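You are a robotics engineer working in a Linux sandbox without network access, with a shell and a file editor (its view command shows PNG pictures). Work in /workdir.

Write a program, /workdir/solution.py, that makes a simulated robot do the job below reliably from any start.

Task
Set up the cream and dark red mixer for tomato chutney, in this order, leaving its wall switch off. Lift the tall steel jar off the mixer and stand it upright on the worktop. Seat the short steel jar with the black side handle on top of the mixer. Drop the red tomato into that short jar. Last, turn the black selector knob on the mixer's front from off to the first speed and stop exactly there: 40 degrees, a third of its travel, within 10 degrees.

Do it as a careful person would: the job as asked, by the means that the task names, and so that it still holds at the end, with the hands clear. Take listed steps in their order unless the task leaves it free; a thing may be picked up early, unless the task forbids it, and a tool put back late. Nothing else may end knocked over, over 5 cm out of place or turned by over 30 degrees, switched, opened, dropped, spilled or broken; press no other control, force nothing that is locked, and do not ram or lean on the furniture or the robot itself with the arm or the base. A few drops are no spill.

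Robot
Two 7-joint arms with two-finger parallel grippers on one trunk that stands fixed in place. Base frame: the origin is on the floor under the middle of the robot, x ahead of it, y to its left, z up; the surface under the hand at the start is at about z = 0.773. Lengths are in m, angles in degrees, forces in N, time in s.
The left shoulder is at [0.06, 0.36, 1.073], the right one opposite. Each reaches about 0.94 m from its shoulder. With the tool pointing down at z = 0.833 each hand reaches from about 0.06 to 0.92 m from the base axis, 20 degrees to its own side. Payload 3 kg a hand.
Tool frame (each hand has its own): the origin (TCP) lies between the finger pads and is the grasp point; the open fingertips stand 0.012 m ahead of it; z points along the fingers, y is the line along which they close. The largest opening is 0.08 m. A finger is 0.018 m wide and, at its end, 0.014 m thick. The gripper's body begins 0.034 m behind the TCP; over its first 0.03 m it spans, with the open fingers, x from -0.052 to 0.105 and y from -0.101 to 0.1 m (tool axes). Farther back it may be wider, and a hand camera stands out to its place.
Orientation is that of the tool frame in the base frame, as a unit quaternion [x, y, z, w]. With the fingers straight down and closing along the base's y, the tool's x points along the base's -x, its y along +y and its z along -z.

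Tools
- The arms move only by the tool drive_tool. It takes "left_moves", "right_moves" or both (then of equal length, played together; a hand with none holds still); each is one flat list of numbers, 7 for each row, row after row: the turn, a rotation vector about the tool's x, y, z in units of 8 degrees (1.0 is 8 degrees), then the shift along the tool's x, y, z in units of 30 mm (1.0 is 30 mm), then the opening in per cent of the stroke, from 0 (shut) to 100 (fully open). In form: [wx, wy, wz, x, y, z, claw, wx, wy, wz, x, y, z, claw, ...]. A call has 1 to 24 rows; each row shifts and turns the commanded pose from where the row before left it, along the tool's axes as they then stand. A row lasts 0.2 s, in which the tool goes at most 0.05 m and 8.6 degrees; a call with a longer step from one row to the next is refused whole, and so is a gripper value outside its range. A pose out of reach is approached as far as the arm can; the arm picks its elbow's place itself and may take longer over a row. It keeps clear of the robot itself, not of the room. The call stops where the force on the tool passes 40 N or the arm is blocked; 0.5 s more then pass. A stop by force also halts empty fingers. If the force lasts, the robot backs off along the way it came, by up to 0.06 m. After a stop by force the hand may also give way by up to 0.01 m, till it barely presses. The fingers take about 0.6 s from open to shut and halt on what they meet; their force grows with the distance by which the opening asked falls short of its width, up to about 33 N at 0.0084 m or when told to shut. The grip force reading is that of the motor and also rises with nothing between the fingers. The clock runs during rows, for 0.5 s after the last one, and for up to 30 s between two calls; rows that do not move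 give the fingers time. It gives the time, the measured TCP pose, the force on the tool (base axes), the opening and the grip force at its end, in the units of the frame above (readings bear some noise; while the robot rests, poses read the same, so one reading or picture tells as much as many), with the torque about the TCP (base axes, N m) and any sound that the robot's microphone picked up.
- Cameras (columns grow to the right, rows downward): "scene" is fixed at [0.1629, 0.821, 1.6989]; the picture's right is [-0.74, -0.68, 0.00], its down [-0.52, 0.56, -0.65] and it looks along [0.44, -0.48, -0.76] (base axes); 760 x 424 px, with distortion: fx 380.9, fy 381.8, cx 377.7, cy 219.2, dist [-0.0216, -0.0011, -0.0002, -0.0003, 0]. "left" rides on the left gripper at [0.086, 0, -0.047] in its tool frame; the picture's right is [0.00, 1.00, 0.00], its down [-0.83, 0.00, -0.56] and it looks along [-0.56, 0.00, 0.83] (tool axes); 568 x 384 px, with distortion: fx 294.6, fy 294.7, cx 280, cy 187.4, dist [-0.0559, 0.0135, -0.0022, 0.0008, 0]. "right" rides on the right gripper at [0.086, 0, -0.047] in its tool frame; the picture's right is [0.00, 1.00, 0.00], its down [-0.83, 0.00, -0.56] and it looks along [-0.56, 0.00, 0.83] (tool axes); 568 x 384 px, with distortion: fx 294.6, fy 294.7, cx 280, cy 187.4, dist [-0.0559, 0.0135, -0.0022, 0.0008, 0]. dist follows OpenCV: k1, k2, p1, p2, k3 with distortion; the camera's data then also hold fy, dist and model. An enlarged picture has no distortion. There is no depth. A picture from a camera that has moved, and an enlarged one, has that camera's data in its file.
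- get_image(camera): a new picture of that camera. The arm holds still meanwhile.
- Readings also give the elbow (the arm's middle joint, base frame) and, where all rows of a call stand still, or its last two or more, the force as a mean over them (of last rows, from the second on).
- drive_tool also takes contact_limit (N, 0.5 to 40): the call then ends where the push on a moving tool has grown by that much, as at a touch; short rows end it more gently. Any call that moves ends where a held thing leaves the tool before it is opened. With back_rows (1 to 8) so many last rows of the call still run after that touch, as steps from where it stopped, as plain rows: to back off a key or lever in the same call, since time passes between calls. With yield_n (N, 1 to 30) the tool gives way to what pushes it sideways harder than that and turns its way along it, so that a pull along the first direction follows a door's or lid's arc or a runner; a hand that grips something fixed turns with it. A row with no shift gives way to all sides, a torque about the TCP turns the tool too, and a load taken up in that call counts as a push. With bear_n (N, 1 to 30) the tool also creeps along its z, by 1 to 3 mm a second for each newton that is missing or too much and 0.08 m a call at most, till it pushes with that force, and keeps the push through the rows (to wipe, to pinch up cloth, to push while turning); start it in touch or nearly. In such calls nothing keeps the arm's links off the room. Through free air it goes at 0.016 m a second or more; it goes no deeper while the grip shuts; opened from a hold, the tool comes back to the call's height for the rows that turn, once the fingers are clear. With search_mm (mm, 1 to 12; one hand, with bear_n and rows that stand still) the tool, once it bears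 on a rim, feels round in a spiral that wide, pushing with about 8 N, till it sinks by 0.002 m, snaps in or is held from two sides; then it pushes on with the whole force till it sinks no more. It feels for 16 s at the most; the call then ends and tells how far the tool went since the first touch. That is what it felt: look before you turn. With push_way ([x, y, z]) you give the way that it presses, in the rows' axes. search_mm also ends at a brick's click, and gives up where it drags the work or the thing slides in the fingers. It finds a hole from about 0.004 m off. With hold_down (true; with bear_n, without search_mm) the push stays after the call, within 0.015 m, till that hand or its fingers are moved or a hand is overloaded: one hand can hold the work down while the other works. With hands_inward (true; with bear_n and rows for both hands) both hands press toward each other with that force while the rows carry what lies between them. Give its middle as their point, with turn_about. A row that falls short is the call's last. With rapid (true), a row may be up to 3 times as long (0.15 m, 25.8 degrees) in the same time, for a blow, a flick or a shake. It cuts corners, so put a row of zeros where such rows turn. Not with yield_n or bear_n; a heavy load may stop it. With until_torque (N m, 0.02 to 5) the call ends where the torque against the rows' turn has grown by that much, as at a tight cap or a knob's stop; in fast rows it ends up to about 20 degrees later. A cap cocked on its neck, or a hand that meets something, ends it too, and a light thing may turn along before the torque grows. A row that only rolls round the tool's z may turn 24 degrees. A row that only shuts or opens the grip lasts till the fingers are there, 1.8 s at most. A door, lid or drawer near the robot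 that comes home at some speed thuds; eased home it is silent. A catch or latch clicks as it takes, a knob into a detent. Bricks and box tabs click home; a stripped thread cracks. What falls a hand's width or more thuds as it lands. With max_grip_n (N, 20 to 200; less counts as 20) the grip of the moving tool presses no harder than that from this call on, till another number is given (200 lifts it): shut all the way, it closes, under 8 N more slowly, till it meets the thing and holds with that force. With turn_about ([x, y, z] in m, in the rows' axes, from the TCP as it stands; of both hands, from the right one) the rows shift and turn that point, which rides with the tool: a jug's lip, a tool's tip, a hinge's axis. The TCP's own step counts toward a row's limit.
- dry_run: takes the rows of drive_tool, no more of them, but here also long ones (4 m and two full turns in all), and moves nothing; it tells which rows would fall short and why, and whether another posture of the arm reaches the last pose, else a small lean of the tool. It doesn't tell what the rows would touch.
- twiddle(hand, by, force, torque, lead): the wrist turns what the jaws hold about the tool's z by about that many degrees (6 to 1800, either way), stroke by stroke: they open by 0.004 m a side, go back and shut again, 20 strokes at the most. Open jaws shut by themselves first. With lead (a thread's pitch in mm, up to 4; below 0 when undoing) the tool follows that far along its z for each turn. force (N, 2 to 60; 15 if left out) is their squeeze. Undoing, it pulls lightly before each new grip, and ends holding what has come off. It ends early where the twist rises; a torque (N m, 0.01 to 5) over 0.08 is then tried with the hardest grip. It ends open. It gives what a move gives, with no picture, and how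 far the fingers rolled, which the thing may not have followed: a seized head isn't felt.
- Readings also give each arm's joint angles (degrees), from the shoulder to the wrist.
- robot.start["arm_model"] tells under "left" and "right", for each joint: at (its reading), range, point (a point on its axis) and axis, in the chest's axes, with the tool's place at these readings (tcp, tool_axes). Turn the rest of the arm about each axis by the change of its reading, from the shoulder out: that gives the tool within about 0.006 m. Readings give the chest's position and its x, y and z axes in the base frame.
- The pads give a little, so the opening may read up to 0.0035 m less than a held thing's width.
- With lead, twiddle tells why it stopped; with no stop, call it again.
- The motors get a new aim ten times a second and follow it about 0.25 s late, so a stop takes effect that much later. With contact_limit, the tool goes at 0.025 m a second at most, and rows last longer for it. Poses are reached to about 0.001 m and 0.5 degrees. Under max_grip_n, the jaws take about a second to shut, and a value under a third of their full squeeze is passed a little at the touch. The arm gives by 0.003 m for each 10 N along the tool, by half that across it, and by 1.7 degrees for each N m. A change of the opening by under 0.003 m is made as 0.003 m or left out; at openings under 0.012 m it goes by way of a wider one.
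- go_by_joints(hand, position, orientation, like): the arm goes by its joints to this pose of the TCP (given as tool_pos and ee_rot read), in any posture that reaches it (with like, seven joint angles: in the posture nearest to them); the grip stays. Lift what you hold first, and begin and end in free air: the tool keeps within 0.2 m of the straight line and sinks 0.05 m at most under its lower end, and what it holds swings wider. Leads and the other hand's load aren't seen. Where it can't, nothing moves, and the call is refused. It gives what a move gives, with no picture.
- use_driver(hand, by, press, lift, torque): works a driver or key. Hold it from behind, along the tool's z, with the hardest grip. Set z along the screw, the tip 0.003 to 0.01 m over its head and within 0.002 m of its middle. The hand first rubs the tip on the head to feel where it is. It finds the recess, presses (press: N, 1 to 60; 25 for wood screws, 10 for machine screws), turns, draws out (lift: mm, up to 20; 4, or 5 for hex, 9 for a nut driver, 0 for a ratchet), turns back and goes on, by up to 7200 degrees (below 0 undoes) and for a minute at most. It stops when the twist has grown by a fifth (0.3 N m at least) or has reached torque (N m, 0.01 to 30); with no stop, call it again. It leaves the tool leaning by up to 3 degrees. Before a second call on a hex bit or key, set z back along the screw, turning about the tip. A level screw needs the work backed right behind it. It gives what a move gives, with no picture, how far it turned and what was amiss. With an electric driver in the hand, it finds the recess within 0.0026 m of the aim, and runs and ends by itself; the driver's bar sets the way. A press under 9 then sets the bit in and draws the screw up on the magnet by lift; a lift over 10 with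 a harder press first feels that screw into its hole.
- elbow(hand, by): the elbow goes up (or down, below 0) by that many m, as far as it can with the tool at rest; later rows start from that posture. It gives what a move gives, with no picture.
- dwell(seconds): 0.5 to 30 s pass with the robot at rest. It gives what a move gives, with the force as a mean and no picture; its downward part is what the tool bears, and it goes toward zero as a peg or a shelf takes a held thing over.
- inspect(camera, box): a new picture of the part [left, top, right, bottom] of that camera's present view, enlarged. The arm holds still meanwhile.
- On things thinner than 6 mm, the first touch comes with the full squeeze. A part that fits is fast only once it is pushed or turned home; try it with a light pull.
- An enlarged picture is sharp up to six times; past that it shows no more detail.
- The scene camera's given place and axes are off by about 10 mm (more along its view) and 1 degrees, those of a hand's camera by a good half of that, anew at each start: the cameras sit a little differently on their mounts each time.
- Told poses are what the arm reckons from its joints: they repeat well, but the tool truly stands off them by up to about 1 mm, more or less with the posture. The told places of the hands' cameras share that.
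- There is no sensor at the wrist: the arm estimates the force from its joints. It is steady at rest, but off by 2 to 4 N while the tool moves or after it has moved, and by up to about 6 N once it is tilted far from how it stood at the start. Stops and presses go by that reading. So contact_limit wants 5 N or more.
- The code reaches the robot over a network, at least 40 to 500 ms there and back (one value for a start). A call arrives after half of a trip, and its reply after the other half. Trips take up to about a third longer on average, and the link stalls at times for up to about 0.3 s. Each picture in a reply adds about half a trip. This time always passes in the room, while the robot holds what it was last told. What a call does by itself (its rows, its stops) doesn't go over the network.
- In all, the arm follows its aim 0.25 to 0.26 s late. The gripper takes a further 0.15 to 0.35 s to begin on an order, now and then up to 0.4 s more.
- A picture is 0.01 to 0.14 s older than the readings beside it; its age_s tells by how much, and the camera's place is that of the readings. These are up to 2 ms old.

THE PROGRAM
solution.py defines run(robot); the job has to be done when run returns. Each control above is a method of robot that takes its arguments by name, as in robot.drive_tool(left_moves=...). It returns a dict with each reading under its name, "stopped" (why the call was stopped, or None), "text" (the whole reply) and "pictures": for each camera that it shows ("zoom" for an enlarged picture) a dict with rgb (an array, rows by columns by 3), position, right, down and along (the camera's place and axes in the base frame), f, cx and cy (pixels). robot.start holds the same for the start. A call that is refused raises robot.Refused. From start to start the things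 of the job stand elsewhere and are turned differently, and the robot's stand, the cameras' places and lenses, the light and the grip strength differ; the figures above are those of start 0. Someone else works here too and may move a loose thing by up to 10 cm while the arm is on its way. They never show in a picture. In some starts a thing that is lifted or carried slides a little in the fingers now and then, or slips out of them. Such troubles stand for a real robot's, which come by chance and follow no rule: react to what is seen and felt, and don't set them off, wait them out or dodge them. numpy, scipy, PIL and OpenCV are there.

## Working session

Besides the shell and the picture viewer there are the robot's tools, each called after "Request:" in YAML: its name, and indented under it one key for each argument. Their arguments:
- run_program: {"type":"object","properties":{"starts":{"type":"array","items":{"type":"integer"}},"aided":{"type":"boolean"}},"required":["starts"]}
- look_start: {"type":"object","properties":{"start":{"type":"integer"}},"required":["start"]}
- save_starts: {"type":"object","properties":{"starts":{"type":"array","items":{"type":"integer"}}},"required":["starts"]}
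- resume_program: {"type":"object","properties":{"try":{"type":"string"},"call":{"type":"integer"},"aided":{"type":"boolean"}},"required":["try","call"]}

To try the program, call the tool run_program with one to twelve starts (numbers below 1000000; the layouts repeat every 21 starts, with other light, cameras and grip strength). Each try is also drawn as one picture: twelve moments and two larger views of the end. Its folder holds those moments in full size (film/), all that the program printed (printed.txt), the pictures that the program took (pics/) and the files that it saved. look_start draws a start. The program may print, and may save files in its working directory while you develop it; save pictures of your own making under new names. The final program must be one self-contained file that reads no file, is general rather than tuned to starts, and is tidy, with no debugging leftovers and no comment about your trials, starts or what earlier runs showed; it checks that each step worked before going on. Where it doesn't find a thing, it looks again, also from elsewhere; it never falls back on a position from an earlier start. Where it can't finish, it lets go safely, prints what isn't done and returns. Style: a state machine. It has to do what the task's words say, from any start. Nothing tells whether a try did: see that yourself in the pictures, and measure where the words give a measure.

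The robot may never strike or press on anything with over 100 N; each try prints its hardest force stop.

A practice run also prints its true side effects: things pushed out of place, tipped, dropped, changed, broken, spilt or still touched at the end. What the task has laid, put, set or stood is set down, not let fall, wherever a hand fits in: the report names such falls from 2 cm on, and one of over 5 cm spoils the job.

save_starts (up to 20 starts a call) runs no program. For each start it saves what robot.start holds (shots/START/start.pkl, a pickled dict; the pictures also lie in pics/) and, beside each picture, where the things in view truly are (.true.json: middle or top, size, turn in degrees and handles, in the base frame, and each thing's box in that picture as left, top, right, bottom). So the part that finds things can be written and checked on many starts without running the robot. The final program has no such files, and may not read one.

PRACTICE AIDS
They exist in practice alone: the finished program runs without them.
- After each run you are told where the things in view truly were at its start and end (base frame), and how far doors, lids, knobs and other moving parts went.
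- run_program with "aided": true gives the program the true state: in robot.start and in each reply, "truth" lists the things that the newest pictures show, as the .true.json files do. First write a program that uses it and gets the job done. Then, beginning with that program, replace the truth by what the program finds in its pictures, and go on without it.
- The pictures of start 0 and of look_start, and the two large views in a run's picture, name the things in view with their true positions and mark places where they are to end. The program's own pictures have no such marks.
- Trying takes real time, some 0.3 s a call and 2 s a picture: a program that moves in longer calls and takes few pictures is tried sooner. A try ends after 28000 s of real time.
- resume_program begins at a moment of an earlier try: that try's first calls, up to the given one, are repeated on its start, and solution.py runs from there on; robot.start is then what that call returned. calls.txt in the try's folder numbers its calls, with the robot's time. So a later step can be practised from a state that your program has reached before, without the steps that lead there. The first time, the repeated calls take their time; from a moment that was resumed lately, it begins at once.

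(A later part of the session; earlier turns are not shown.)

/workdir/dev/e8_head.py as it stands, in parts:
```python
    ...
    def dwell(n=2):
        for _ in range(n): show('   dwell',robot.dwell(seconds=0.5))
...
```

Request:
resume_program:
  try: "106_start498"
  call: 113

```text
start 498: the program ran to its end; ended at 273 s after 4 calls; force stops 0; side effects: ripe tomato broken; picture: runs/115_start498/film.png
truly, at the start (base frame, m): tall mixer jar middle [0.898, 0.043, 1.029], turned 2.0 degrees; main worktop top [0.647, 0.835, 0.784], turned 2.0 degrees; small mixer jar middle [0.608, 0.148, 0.837], turned 96.0 degrees; ripe tomato middle [0.507, 0.368, 0.802], turned -99.0 degrees; mixer speed knob middle [0.762, 0.039, 0.852], turned to 0.0 degrees (shut 0.0, open 120.0); tall mixer jar lid middle [0.874, 0.042, 1.136], turned 2.0 degrees; pressure cooker lid middle [0.629, -0.313, 1.08], turned 152.0 degrees; pressure cooker middle [0.639, -0.318, 0.981], turned 152.0 degrees; puri press lid middle [0.675, 0.509, 0.908], turned to 110.0 degrees (shut 0.0, open 110.0)
truly, at the end (base frame, m): tall mixer jar middle [0.458, -0.096, 0.869], turned -12.0 degrees; main worktop top [0.647, 0.835, 0.784], turned 2.0 degrees; small mixer jar middle [0.892, 0.057, 0.997], turned 39.0 degrees; ripe tomato middle [0.507, 0.367, 0.802], turned -99.0 degrees; mixer speed knob middle [0.762, 0.039, 0.852], turned to 0.0 degrees (shut 0.0, open 120.0); brass mortar middle [0.643, 0.365, 0.827], turned 2.0 degrees; small mixer jar lid middle [0.457, 0.529, 0.805], turned 2.0 degrees; puri press lid middle [0.675, 0.509, 0.908], turned to 110.0 degrees (shut 0.0, open 110.0); brass pestle middle [0.754, 0.338, 0.872], turned 2.0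 degrees; peeled chikoo middle [0.761, 0.475, 0.808], turned -1.0 degrees; small steel bowl middle [0.769, 0.48, 0.8], turned 90.0 degrees; puri press middle [0.674, 0.641, 0.817], turned -178.0 degrees; peppercorn cup middle [0.819, 0.221, 0.822], turned 7.0 degrees; coconut scraper middle [0.932, 0.384, 0.862], turned -178.0 degrees
truly, parts that move: mixer speed knob turns from 0 (shut) to 120 (open) degrees: 0 at the start, 0 to 0 on the way, 0 at the end; puri press lid turns from 0 (shut) to 110 (open) degrees: 110 at the start, 110 to 110 on the way, 110 at the end; mixer wall switch turns from -11 (shut) to 11 (open) degrees: -11 at the start, -11 to -11 on the way, -11 at the end; coconut scraper crank turns from 0 (shut) to 360 (open) degrees: -0.4 at the start, -0.4 to -0.4 on the way, -0.4 at the end; large burner knob turns from 0 (shut) to 160 (open) degrees: 0 at the start, 0 to 0 on the way, 0 at the end
(42.0: 44.5/19 44.5/17) None
```

```bash
cd /workdir; cp /tmp/final_v7.py solution.py
```

```text
(no output)
```

```bash
cd /workdir; grep -h -A3 "def jaw" runs/043_*/solution.py | cut -c1-200; for r in 035 043; do echo "== $r"; sed -n '/def trial/,$p' runs/${r}_*/solution.py | sed -n '5,16p' | cut -c1-150; grep -v "^STATE\|^  \|^travel\|^ring\|^plan\|^mixer\|^survey\|^on mixer\|^standing\|^options" runs/${r}_*/log.txt | cut -c1-70 | tail -34; done
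```

```text
    def jaw(w,n=2,wait=True,**k):
        sg[0]*=-1
        return robot.drive_tool(**{h+'_moves':[0,0,0,0,0,0 if wait else 0.01*sg[0],100*w/80]*n},**k)
    def trial(a,b,n=2,wait=True,dw=1,**k):
== 035
    def roll(d): robot.drive_tool(**{h+'_moves':[0,0,0,0,0,0,100]+[0,0,d/40,0,0,0,100]*5},contact_limit=8)
    out('short steps')
    for b in (52,51,50,49,48,47,46): out(trial(55,b,1,True,1))
    roll(30); out('nowait')
    for b in (52,51,50,49,48,47,46): out(trial(72,b,1,False,2))
    roll(-30); roll(-30); out('cap')
    for b in (52,51,50,49,48,47,46): out(trial(72,b,1,True,1,max_grip_n=20))
short steps
55.2/0.1>52.0 (1.5s) 52.0/0.1 52.0/0.1
55.2/0.0>51.0 (1.2s) 51.2/0.1 51.2/0.1
55.2/0.1>50.0 (1.2s) 50.4/1.4 50.4/0.7
55.2/0.0>49.0 (1.4s) 44.4/17.0! 49.6/0.0
55.6/0.1>48.0 (1.2s) 48.4/0.0 48.4/0.1
55.6/0.1>47.0 (1.6s) 46.0/3.5 46.0/3.8
55.2/0.0>46.0 (1.4s) 46.8/2.6 46.8/1.9
nowait
71.6/0.1>52.0 (1.3s) 51.6/0.0 51.6/0.0 51.6/0.0
71.6/0.1>51.0 (1.4s) 50.8/0.1 50.8/0.1 50.8/0.0
71.6/0.3>50.0 (1.4s) 49.6/0.4 49.6/0.3 49.6/0.5
71.6/0.1>49.0 (1.4s) 49.2/1.0 49.2/1.4 49.2/0.9
71.6/0.1>48.0 (1.4s) 48.4/1.8 48.4/2.7 48.4/2.3
72.0/0.1>47.0 (1.4s) 48.0/3.4 48.0/3.5 48.0/2.8
71.6/0.1>46.0 (1.6s) 47.2/5.1 47.2/6.0 47.2/5.2
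cap
72.0/0.0>52.0 (1.6s) 54.0/0.0 51.2/0.1
72.0/0.0>51.0 (1.8s) 51.2/0.2 51.2/0.0
72.0/0.1>50.0 (1.9s) 50.0/0.1 50.0/0.1
72.0/0.0>49.0 (2.0s) 48.8/0.1 48.8/0.1
72.0/0.1>48.0 (1.9s) 48.0/0.8 48.0/0.6
72.0/0.0>47.0 (2.3s) 46.4/4.2! 46.4/3.6
72.4/0.1>46.0 (2.2s) 46.4/3.8 46.4/3.3
== 043
    def rows(*rs,**k): return robot.drive_tool(**{h+'_moves':[x for wz,dz,w in rs for x in (0,0,wz/8,0,0,dz/30,w/0.8)]},**k)
    rows((0,0,80)); r=rows((0,0,0),(0,0,0),max_grip_n=20); out('cap shut',f(r),*[f(robot.dwell(seconds=1)) for _ in range(3)])
    rows((0,0,80),max_grip_n=200); r=rows((0,0,0),(0,0,0)); out('full shut',f(r),*[f(robot.dwell(seconds=1)) for _ in range(3)])
    for c in range(50,25,-1):
        rows((0,0,80)); r=rows((0,0,c))
        if r[h+'_grip_force']>0.7: break
    out('contact',c,f(r))
    for cap in (200,20):
      for a in (80,72,c+12,c+5):
        line=[]
        for d in (0,1,2,3,4):
            for _ in range(3):
cap shut 46.4/16.4 41.8/16.8 40.9/17.0 40.9/17.1
full shut 34.5/24.3 30.7/25.6 30.4/30.2 29.0/27.1
contact 32 31.0/4.6
200 80 0.2/2 -1.3/27 -0.7/4 | -1.7/25! 0.0/10 0.6/2 | 1.3/5 -1.0/28! 1
200 72 0.2/0 0.2/0 0.5/0 | -2.0/24! 0.6/3 -2.0/24! | -1.0/27! 1.0/4 1.
200 44 -0.1/0 0.2/0 0.2/1 | -2.3/23! 0.3/2 -1.4/26 | 1.0/4 0.7/5 0.7/4
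200 37 -0.1/1 0.2/1 0.2/1 | -2.3/24! 0.3/2 -1.7/25 | 1.0/4 1.0/4 0.7/6
20 80 0.2/0 0.2/1 -0.1/2 | -2.3/24! 0.3/2 -0.3/4! | 0.2/11 0.2/5 -1.3/
20 72 0.2/1 -0.1/1 0.2/0 | -2.3/23! 0.6/2 -2.3/23 | 1.0/4 0.4/5 0.4/5 
20 44 -0.1/1 0.2/0 0.2/1 | -2.3/24! 0.3/2 -2.3/24! | 0.2/12 -1.6/26! 0
20 37 0.5/0 0.5/0 0.5/0 | -2.3/23 0.3/3 -2.3/23 | 0.7/4 0.7/4 0.4/5 | 
```

```bash
cd /workdir; sed -n '/def trial/,$p' runs/044_*/solution.py | sed -n '5,22p' | cut -c1-170; grep -v "^STATE\|^  \|^travel\|^ring\|^plan\|^mixer\|^survey\|^on mixer\|^standing\|^options" runs/044_*/log.txt | cut -c1-170 | tail -14
```

```text
    def rows(*rs,**k): return robot.drive_tool(**{h+'_moves':[x for wz,dz,w in rs for x in (0,0,wz/8,0,0,dz/30,w/0.8)]},**k)
    rows((0,0,80)); r=rows((0,0,0),(0,0,0),max_grip_n=20); out('cap shut',f(r),*[f(robot.dwell(seconds=1)) for _ in range(3)])
    rows((0,0,80),max_grip_n=200); r=rows((0,0,0),(0,0,0)); out('full shut',f(r),*[f(robot.dwell(seconds=1)) for _ in range(3)])
    for c in range(50,25,-1):
        rows((0,0,80)); r=rows((0,0,c))
        if r[h+'_grip_force']>0.7: break
    out('contact',c,f(r))
    for cap in (200,20):
      for a in (80,72,c+12,c+5):
        line=[]
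        for d in (0,1,2,3,4):
            for _ in range(3):
                r0=rows((0,0,a),(0,0,a)); r=rows((0,0,c-d),max_grip_n=cap)
                line.append('%.1f/%.0f%s'%(1000*r[h+'_width']-c+d,r[h+'_grip_force'],'!' if r['stopped'] else ''))
            line.append('|')
        out(cap,a,*line)
cap shut 50.0/18.3 46.9/17.1 46.5/17.2 46.2/16.7
full shut 35.7/35.2 32.5/31.4 32.5/31.1 32.5/30.6
contact 35 35.3/2.5
200 80 -2.1/28 0.7/1 0.3/2 | 0.7/4 1.0/3 1.0/4 | 1.3/7 1.7/5 1.7/6 | 1.9/8 1.9/9 1.9/9 | 2.6/10 2.6/11 2.6/11 |
200 72 0.3/2 -0.3/34 0.3/3 | 1.0/3 1.0/4 1.0/4 | 1.7/6 1.7/5 1.3/6 | 1.9/9 1.9/8 1.9/8 | 2.6/12 2.6/12 2.6/12 |
200 47 -2.5/27! 0.3/3 -2.5/28! | 0.7/5 1.0/4 1.0/4 | 1.7/6 1.7/5 1.3/6 | 1.9/10 1.9/8 1.9/8 | 2.6/10 2.6/11 2.6/11 |
200 40 0.3/3 0.7/2 -2.1/29 | 0.7/5 0.7/4 1.0/4 | 1.7/6 1.7/4 1.3/6 | 1.9/9 1.9/8 1.9/8 | 2.6/12 2.6/11 2.6/12 |
20 80 -2.1/28 0.3/2 0.3/2 | 0.7/5 0.7/14 -1.5/32! | 1.3/8 1.7/6 1.3/7 | 1.6/10 1.9/7 1.9/8 | 2.6/10 2.6/11 2.6/10 |
20 72 1.7/0 0.7/2 1.7/0 | 1.0/5 1.0/5 1.0/5 | 1.3/7 1.7/5 1.3/7 | 1.9/10 1.9/9 1.9/8 | 2.6/10 2.6/11 2.6/10 |
20 47 1.4/0 0.7/2 0.7/2 | 0.7/5 1.0/3 -1.5/31! | 1.7/5 1.3/7 1.7/5 | 1.9/9 1.9/8 1.9/8 | 2.6/12 2.6/12 2.3/11 |
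20 40 0.3/1 0.3/2 -2.8/26 | -1.8/31! 1.0/4 0.3/2! | 1.7/5 1.3/6 1.3/6 | 1.9/8 1.9/8 1.9/8 | 2.3/10 2.3/10 2.6/10 |
```

```bash
cd /workdir; cat > solution.py <<'E'
def run(robot):
    h=min(("left","right"),key=lambda h:robot.start[h+"_tool_pos"][2])
    def jaws(w,dz=0.0,n=1,**o): return robot.drive_tool(**{h+"_moves":[0,0,0,0,0,dz,w/0.8,0,0,0,0,0,-dz,w/0.8]*n},**o)
    def f(r,w): return '%.1f/%.0f%s'%(1000*r[h+'_width']-w,r[h+'_grip_force'],'!' if r['stopped'] else '')
    jaws(60.8); print('fresh nowait',f(jaws(45,0.01),0),*[f(robot.dwell(seconds=0.5),0) for _ in range(3)])
    jaws(0); robot.dwell(seconds=3)
    for c in range(44,20,-1):
        jaws(c+16); r=jaws(c)
        if r[h+'_grip_force']>0.7: break
    print('contact',c)
    for dz in (0.0,0.01,0.04):
        line=[]
        for d in (-0.5,0,0.5,1,1.5):
            for _ in range(3):
                jaws(c+16); r=jaws(c-d,dz); line.append(f(r,c-d)+'>'+f(robot.dwell(seconds=0.5),c-d))
            line.append('|')
        print(dz,*line)
E
```

```text
(no output)
```

Request:
resume_program:
  try: "106_start496"
  call: 164

```text
start 496: the program ran to its end; ended at 601 s after 174 calls; force stops 0; side effects: ripe tomato broken; ripe tomato is still touched; picture: runs/116_start496/film.png
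truly, at the start (base frame, m): tall mixer jar middle [0.833, -0.376, 1.029], turned -1.0 degrees; main worktop top [0.628, 0.429, 0.783], turned -1.0 degrees; small mixer jar middle [0.512, -0.166, 0.836], turned 175.0 degrees; mixer jar seat top [0.808, -0.375, 0.943], turned -1.0 degrees; ripe tomato middle [0.439, -0.302, 0.801], turned 110.0 degrees; mixer speed knob middle [0.697, -0.373, 0.851], turned to 0.0 degrees (shut 0.0, open 120.0); puri press lid middle [0.637, 0.102, 0.907], turned to 110.0 degrees (shut 0.0, open 110.0); kadhi ladle middle [0.942, 0.061, 1.258], turned -91.0 degrees; flour sieve middle [0.944, 0.178, 1.313], turned -91.0 degrees; tall mixer jar lid middle [0.808, -0.375, 1.135], turned -1.0 degrees; brass pestle middle [0.706, -0.073, 0.871], turned -1.0 degrees; pressure cooker lid middle [0.543, -0.715, 1.079], turned 149.0 degrees; brass mortar middle [0.597, -0.04, 0.826], turned -1.0 degrees; coconut scraper crank middle [0.904, 0.001, 0.923], turned to -0.4 degrees (shut 0.0, open 360.0); bhaji masher middle [0.946, 0.296, 1.266], turned -91.0 degrees; peeled chikoo middle [0.72, 0.063, 0.807], turned -4.0 degrees
truly, at the end (base frame, m): tall mixer jar middle [0.427, -0.048, 0.869], turned 56.0 degrees; main worktop top [0.628, 0.429, 0.783], turned -1.0 degrees; small mixer jar middle [0.799, -0.356, 0.996], turned 112.0 degrees; ripe tomato middle [0.441, -0.304, 0.801], turned 114.0 degrees; mixer speed knob middle [0.697, -0.373, 0.851], turned to 0.0 degrees (shut 0.0, open 120.0); top ladle drawer middle [0.425, -0.366, 0.629], slid to 0.0 (shut 0.0, open 0.43); tall mixer jar lid middle [0.414, -0.069, 0.975], turned 56.0 degrees; brass mortar middle [0.597, -0.04, 0.826], turned -1.0 degrees; peppercorn cup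 middle [0.764, -0.194, 0.821], turned 4.0 degrees; brass pestle middle [0.706, -0.073, 0.871], turned -1.0 degrees; mixer grinder middle [0.808, -0.375, 0.874], turned -91.0 degrees; small mixer jar lid middle [0.421, 0.134, 0.804], turned -1.0 degrees
truly, parts that move: mixer speed knob turns from 0 (shut) to 120 (open) degrees: 0 at the start, 0 to 0 on the way, 0 at the end; puri press lid turns from 0 (shut) to 110 (open) degrees: 110 at the start, 110 to 110 on the way, 110 at the end; coconut scraper crank turns from 0 (shut) to 360 (open) degrees: -0.4 at the start, -0.4 to -0.4 on the way, -0.4 at the end; top ladle drawer slides from 0 (shut) to 430 (open) mm: 0 at the start, 0 to 0 on the way, 0 at the end
fresh nowait 40.3/22! 45.0/0 45.0/0 45.0/1
contact 29
0.0 0.4/0>0.4/0 0.4/0>0.4/0 0.4/0>0.4/0 | -0.9/6>-0.9/6 -0.9/6>-0.9/6 0.2/1>0.2/1 | 0.3/3>0.3/2 -2.6/31!>-2.6/31 0.3/3>0.3/3 | 0.4/4>0.4/4 -2.1/33!>-2.1/33 -2.1/34!>-2.1/34 | 0.2/7>0.2/6 -1.6/35!>-1.6/34 0.2/6!>0.2/6 |
0.01 0.0/0>0.0/0 0.0/0>0.0/0 0.0/0>0.0/0 | -0.2/1>-0.2/1 0.2/1>0.2/1 0.2/0>0.2/0 | 0.3/2>0.3/2 -0.8/6>-0.8/6 -2.6/31>-2.6/32 | 0.4/2>0.4/3 -2.1/33!>-2.1/33 0.4/3>0.4/3 | 0.2/7!>-0.1/6 -0.1/6!>-0.1/7 -1.9/35!>-1.9/34 |
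0.04 0.0/0>0.0/0 0.0/0>0.0/0 0.0/0>0.0/0 | -0.2/1>-0.2/1 0.2/0>0.2/0 0.2/0>0.2/0 | -0.1/2!>-0.1/2 -2.2/33>0.3/0 -1.9/34>-2.6/31 | 0.4/2>0.4/2 -2.1/33!>-2.1/33 0.4/3>0.4/2 | 0.6/3>0.6/4 0.6/4>0.6/4 -0.1/6!>-0.1/6 |
```

```bash
cd /workdir; cp solution.py /tmp/probe6.py; cp /tmp/final_v7.py solution.py
```

```text
(no output)
```

```bash
cd /workdir; cat > solution.py <<'E'
def run(robot):
    h=min(("left","right"),key=lambda h:robot.start[h+"_tool_pos"][2])
    def jaws(w,**o): return robot.drive_tool(**{h+"_moves":[0,0,0,0,0,0,w/0.8]*2},**o)
    def f(r): return '%.1f/%.0f%s'%(1000*r[h+'_width'],r[h+'_grip_force'],'!' if r['stopped'] else '')
    for w in [45]*8:
        jaws(60.8,max_grip_n=20); s=jaws(w,max_grip_n=20); print(w,f(s),f(robot.dwell(seconds=3)),end='; ')
        if s['stopped']: break
    jaws(72)
E
```

```text
(no output)
```

Request:
resume_program:
  try: "106_start496"
  call: 164

```text
start 496: the program ran to its end; ended at 421 s after 25 calls; force stops 0; side effects: none; picture: runs/117_start496/film.png
truly, at the start (base frame, m): tall mixer jar middle [0.833, -0.376, 1.029], turned -1.0 degrees; main worktop top [0.628, 0.429, 0.783], turned -1.0 degrees; small mixer jar middle [0.512, -0.166, 0.836], turned 175.0 degrees; mixer jar seat top [0.808, -0.375, 0.943], turned -1.0 degrees; ripe tomato middle [0.439, -0.302, 0.801], turned 110.0 degrees; mixer speed knob middle [0.697, -0.373, 0.851], turned to 0.0 degrees (shut 0.0, open 120.0); puri press lid middle [0.637, 0.102, 0.907], turned to 110.0 degrees (shut 0.0, open 110.0); kadhi ladle middle [0.942, 0.061, 1.258], turned -91.0 degrees; flour sieve middle [0.944, 0.178, 1.313], turned -91.0 degrees; tall mixer jar lid middle [0.808, -0.375, 1.135], turned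 -1.0 degrees; brass pestle middle [0.706, -0.073, 0.871], turned -1.0 degrees; pressure cooker lid middle [0.543, -0.715, 1.079], turned 149.0 degrees; brass mortar middle [0.597, -0.04, 0.826], turned -1.0 degrees; coconut scraper crank middle [0.904, 0.001, 0.923], turned to -0.4 degrees (shut 0.0, open 360.0); bhaji masher middle [0.946, 0.296, 1.266], turned -91.0 degrees; peeled chikoo middle [0.72, 0.063, 0.807], turned -4.0 degrees
truly, at the end (base frame, m): tall mixer jar middle [0.427, -0.048, 0.869], turned 56.0 degrees; main worktop top [0.628, 0.429, 0.783], turned -1.0 degrees; small mixer jar middle [0.799, -0.356, 0.996], turned 112.0 degrees; ripe tomato middle [0.439, -0.303, 0.801], turned 112.0 degrees; mixer speed knob middle [0.697, -0.373, 0.851], turned to 0.0 degrees (shut 0.0, open 120.0); top ladle drawer middle [0.425, -0.366, 0.629], slid to 0.0 (shut 0.0, open 0.43); tall mixer jar lid middle [0.414, -0.069, 0.975], turned 56.0 degrees; brass mortar middle [0.597, -0.04, 0.826], turned -1.0 degrees; peppercorn cup middle [0.764, -0.194, 0.821], turned 4.0 degrees; brass pestle middle [0.706, -0.073, 0.871], turned -1.0 degrees; mixer grinder middle [0.808, -0.375, 0.874], turned -91.0 degrees; small mixer jar lid middle [0.421, 0.134, 0.804], turned -1.0 degrees
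truly, parts that move: mixer speed knob turns from 0 (shut) to 120 (open) degrees: 0 at the start, 0 to 0 on the way, 0 at the end; puri press lid turns from 0 (shut) to 110 (open) degrees: 110 at the start, 110 to 110 on the way, 110 at the end; coconut scraper crank turns from 0 (shut) to 360 (open) degrees: -0.4 at the start, -0.4 to -0.4 on the way, -0.4 at the end; top ladle drawer slides from 0 (shut) to 430 (open) mm: 0 at the start, 0 to 0 on the way, 0 at the end
45 46.4/13 46.4/12; 45 46.1/13 46.1/13; 45 46.4/13 46.4/12; 45 46.4/13 46.1/12; 45 46.1/13 46.1/12; 45 46.1/12 46.1/13; 45 46.4/13 46.4/13; 45 46.4/13 46.4/12;
```

```bash
cd /workdir; cp solution.py /tmp/probe7.py; cp /tmp/final_v7.py solution.py
```

```text
(no output)
```

```bash
cd /workdir; cat src/f_arm.py; cat /tmp/probe7.py | tail -40; diff solution.py /tmp/final_v7.py | head
```

```text
# ---------------------------------------------------------------- moving an arm

class Setback(Exception):
    """A step did not go as planned."""


class Crowded(Setback):
    """The arm has no room for a step."""


# Balls that cover the hand in the tool's axes: x, y, z, radius, the clearance wanted, the way that the jaws move it.
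HAND_BALLS = np.array(
    [(0.0, side * 0.007, 0.003, 0.011, 0.008, side) for side in (-1, 1)]
    + [(0.0, side * 0.013, -0.02, 0.014, 0.008, side) for side in (-1, 1)]
    + [(0.0, y, z, radius, 0.02, 0) for y in span(0.078, 0.039) for z, radius in ((-0.058, 0.025), (-0.085, 0.03))]
    + [(-0.028, 0.0, -0.062, 0.024, 0.02, 0), (0.048, 0.0, -0.065, 0.025, 0.02, 0), (0.084, 0.0, -0.06, 0.027, 0.02, 0)]
    + [(0.0, 0.0, z, 0.056, 0.035, 0) for z in (-0.135, -0.185, -0.235)])
RADII = np.r_[HAND_BALLS[:, 3], 0.065, 0.065, 0.08, 0.08, 0.09]
WANTED = np.r_[HAND_BALLS[:, 4], np.full(5, 0.04)]


class Arm:
    """One arm with its gripper and camera."""

    def __init__(self, robot, hand):
        self.robot, self.hand, self.side = robot, hand, 1.0 if hand == "left" else -1.0
        self.chain, self.mount = Chain(robot.start, hand), np.zeros(6)
        self.note(robot.start)
        self.aim, self.opening = self.pose, min(self.width, STROKE)
        self.parked = self.lookout(60.0, 0.36, 0.23)

    def note(self, reply):
        def reading(name):
            return reply[self.hand + "_" + name]

        self.pose = Pose(reading("tool_pos"), Rotation.from_quat(reading("ee_rot")).as_matrix())
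        self.posture = np.radians(reading("joint angles"))
        self.width, self.squeeze = reading("width"), reading("grip_force")
        return reply

    @property
    def holding(self):
        return self.width > 0.001 and self.squeeze > 1.0

    def bearing(self, point):
        return bearing(point - self.chain.shoulder)

    def lookout(self, outward, distance, height):
        """A pose that far from and over the shoulder, turned by `outward` degrees towards the arm's own side."""
        heading = self.side * outward
        return Pose(self.chain.shoulder + distance * level(heading) + height * UP, attitude(heading, 85.0))

    def balls(self, postures, opening):
        """Middles of the balls that cover hand, wrist and forearm."""
        tool, points, axes = self.chain.forward(postures)
        hand = HAND_BALLS[:, :3] + vectors(0.0, 0.5 * opening * HAND_BALLS[:, 5], 0.0)
        hand = tool.origin[..., None, :] + hand @ np.swapaxes(tool.axes, -1, -2)
        elbow, wrist, across = points[..., 3, :], points[..., 5, :], 0.05 * axes[..., 5, :]
        arm = [wrist + across, wrist - across] + [wrist + part * (elbow - wrist) for part in (0.3, 0.65, 1.0)]
        return np.concatenate([hand, np.stack(arm, -2)], -2)

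    def drive(self, steps, **options):
        rows = [float(x) for step in steps for x in (*step, 100.0 * self.opening / STROKE)]
        return self.note(self.robot.drive_tool(**{self.hand + "_moves": rows}, **options))

    def glide(self, goal, pace, **options):
        """Eases along a straight line at up to `pace` metres a row; tells why it stopped short, if it did."""
        start = self.aim
        shift, twist = goal.origin - start.origin, np.degrees(rotation_vector(start.axes.T @ goal.axes))
        count = int(1.6 * max(norm(shift) / pace, norm(twist) / min(2.0 + 150.0 * pace, 8.0))) + 1
        calls = -(-count // 24)
        ramp = 0.5 - 0.5 * np.cos(np.linspace(0.0, np.pi, -(-count // calls) + 1))
        for call in range(calls):
            parts = (call + ramp) / calls
            reply = self.drive([(b - a) * np.r_[twist / 8.0, shift @ start.towards(goal, a).axes / 0.03]
                                for a, b in zip(parts, parts[1:])], **options)
            if "out of reach" in reply["text"]:
                self.aim = self.pose
                raise Crowded("a pose was out of reach")
            if reply["stopped"]:
                part = (self.pose.origin - start.origin) @ shift / max(shift @ shift, 1e-9)
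                self.aim = start.towards(goal, part) if norm(shift) > 0.005 else self.pose
                false_alarm = "left the tool" in reply["stopped"] and self.holding
                return self.glide(goal, pace, **options) if false_alarm else reply["stopped"]
        self.aim = goal
        return None

    def move(self, *goals, pace=0.03):
        for goal in goals:
            if self.glide(goal, pace):
                raise Setback("a move was stopped")

    def feel(self, goal):
        """Creeps towards a pose and tells whether it met something; a touch counts once it is felt twice."""
        touch = None
        for _ in range(6):
            stopped = self.glide(goal, 0.005, contact_limit=6.0)
            if not stopped:
                return False
            if "was asked" not in stopped:
                raise Setback("a careful move was stopped")
            if touch is not None and norm(self.pose.origin - touch) < 0.004:
                break
            touch = self.pose.origin
            self.move(self.aim.shifted(0.003 * unit(self.aim.origin - goal.origin)))
        return True

    def creep(self, goal):
        """Creeps to a pose where nothing should be in the way."""
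        if self.feel(goal) and norm(self.pose.origin - goal.origin) > 0.005:
            raise Crowded("the hand met something on its way")

    def drag(self, shift):
        """Moves sideways while it bears lightly on what is under the fingers."""
        stopped = self.glide(self.aim.shifted(shift), 0.005, bear_n=6.0, push_way=(-UP @ self.aim.axes).tolist())
        self.aim = self.pose
        if stopped:
            raise Setback("a move was stopped")

    def rise(self, height):
        """Goes straight up by that much, or as far as the arm reaches."""
        goals = self.aim.raised(np.linspace(0.0, height, 12))
        ease = self.chain.ease(*self.chain.approach(np.tile(self.posture, (12, 1)), goals, 8))
        self.move(goals[int(np.cumprod(ease[1:] > 0).sum())])

    def travel(self, goal, room, *detours):
        """Takes the empty hand to a pose by its joints, directly if that is clear, else by a detour."""
        end, ease = self.chain.solve(goal)
        if ease < 0:
            raise Crowded("a pose was out of reach")
        halfway = self.chain.forward(0.5 * (self.posture + end))[0]
        for detour in (None, *map(halfway.raised, (0.05, -0.05, 0.12, -0.12)), *detours):
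            stops = [(detour, self.chain.solve(detour)[0]), (goal, end)] if detour else [(goal, end)]
            corners = [self.posture] + [posture for _, posture in stops]
            way = np.concatenate([np.linspace(a, b, 16)[1:] for a, b in zip(corners, corners[1:])])
            margins = ((room.distance(self.balls(way, self.opening)) - RADII) / np.maximum(WANTED, 0.025)).min(1)
            trace("travel", len(stops), margins.min(), ease)
            if margins.min() < min(1.0, margins[0] - 0.2, margins[-1] - 0.2):
                continue
            try:
                for stop in stops:
                    self.swing(*stop)
                return
            except self.robot.Refused as refusal:
                trace("refused", refusal)
                continue
        raise Crowded("no clear way was found")

    def swing(self, goal, posture):
        reply = self.note(self.robot.go_by_joints(
            hand=self.hand, position=goal.origin.tolist(), like=np.degrees(posture).tolist(),
            orientation=Rotation.from_matrix(np.array(goal.axes)).as_quat().tolist()))
        self.aim = self.pose if reply["stopped"] else goal
        if reply["stopped"]:
            raise Setback("a move was stopped")

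    def set_jaws(self, opening):
        if abs(opening - self.opening) > 0.001:
            self.opening = opening
            self.drive(np.zeros((2, 6)))

    def grip_softly(self, width):
        """Holds a soft thing of about that width with some 12 N.

        Jaws that come to rest just inside a thing take it for rigid and press hard, so they go to
        the full depth in one step.
        """
        self.set_jaws(width + 0.008)
        self.set_jaws(width - 0.0078)
        trace("squeeze", self.opening, self.width, self.squeeze)
        if self.squeeze < 3.0:
            raise Crowded("the grip missed")

    def look(self):
        return View(self.robot.get_image(camera=self.hand)["pictures"][self.hand], self.mount)

    def enlarge(self, view, middle, radius):
        pixel, half = view.project(middle), radius * view.scale(middle)
        if not view.inside(pixel):
            raise Setback("a thing was out of sight")
        box = np.clip([pixel - half, pixel + half], 0, view.size).astype(int).ravel().tolist()
        return View(self.robot.inspect(camera=self.hand, box=box)["pictures"]["zoom"], self.mount)
def run(robot):
    h=min(("left","right"),key=lambda h:robot.start[h+"_tool_pos"][2])
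    def jaws(w,**o): return robot.drive_tool(**{h+"_moves":[0,0,0,0,0,0,w/0.8]*2},**o)
    def f(r): return '%.1f/%.0f%s'%(1000*r[h+'_width'],r[h+'_grip_force'],'!' if r['stopped'] else '')
    for w in [45]*8:
        jaws(60.8,max_grip_n=20); s=jaws(w,max_grip_n=20); print(w,f(s),f(robot.dwell(seconds=3)),end='; ')
        if s['stopped']: break
    jaws(72)
```

```bash
cd /workdir; grep -n "set_jaws\|grip_softly\|take_hold\|\.opening" src/*.py
```

```text
src/f_arm.py:31:        self.aim, self.opening = self.pose, min(self.width, STROKE)
src/f_arm.py:65:        rows = [float(x) for step in steps for x in (*step, 100.0 * self.opening / STROKE)]
src/f_arm.py:138:            margins = ((room.distance(self.balls(way, self.opening)) - RADII) / np.maximum(WANTED, 0.025)).min(1)
src/f_arm.py:159:    def set_jaws(self, opening):
src/f_arm.py:160:        if abs(opening - self.opening) > 0.001:
src/f_arm.py:161:            self.opening = opening
src/f_arm.py:164:    def grip_softly(self, width):
src/f_arm.py:170:        self.set_jaws(width + 0.008)
src/f_arm.py:171:        self.set_jaws(width - 0.0078)
src/f_arm.py:172:        trace("squeeze", self.opening, self.width, self.squeeze)
src/g_plan.py:18:        self.poses, self.opening = poses, opening
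src/g_plan.py:42:        return SimpleNamespace(opening=self.opening, **{name: pose[index] for name, pose in self.poses.items()})
src/h_job.py:90:        self.arm.set_jaws(STROKE)
src/h_job.py:129:        self.arm.set_jaws(plan.opening)
src/h_job.py:132:    def take_hold(self, least, most):
src/h_job.py:133:        self.arm.set_jaws(0.0)
src/h_job.py:151:        self.arm.set_jaws(opening)
src/h_job.py:266:        self.take_hold(0.015, 0.045)
src/h_job.py:279:        self.let_go(plan.opening, 0.15)
src/h_job.py:292:        self.take_hold(0.001, 0.012)
src/h_job.py:347:        arm.grip_softly(2.0 * TOMATO_RADIUS + 0.5 * max(excess, -0.0015))
src/h_job.py:358:        self.let_go(arm.opening + 0.0125, 0.08)
src/h_job.py:376:            self.take_hold(0.025, 0.045)
src/h_job.py:378:            arm.set_jaws(plan.opening)
src/h_job.py:383:        self.let_go(plan.opening, 0.2)
src/h_job.py:394:        self.let_go(plan.opening, 0.1)
src/h_job.py:402:        self.take_hold(0.001, 0.045)
src/h_job.py:407:        self.let_go(plan.opening, 0.15)
src/h_job.py:418:            self.let_go(plan.opening, max(plan.entry.origin[2] - arm.aim.origin[2], 0.08))
```

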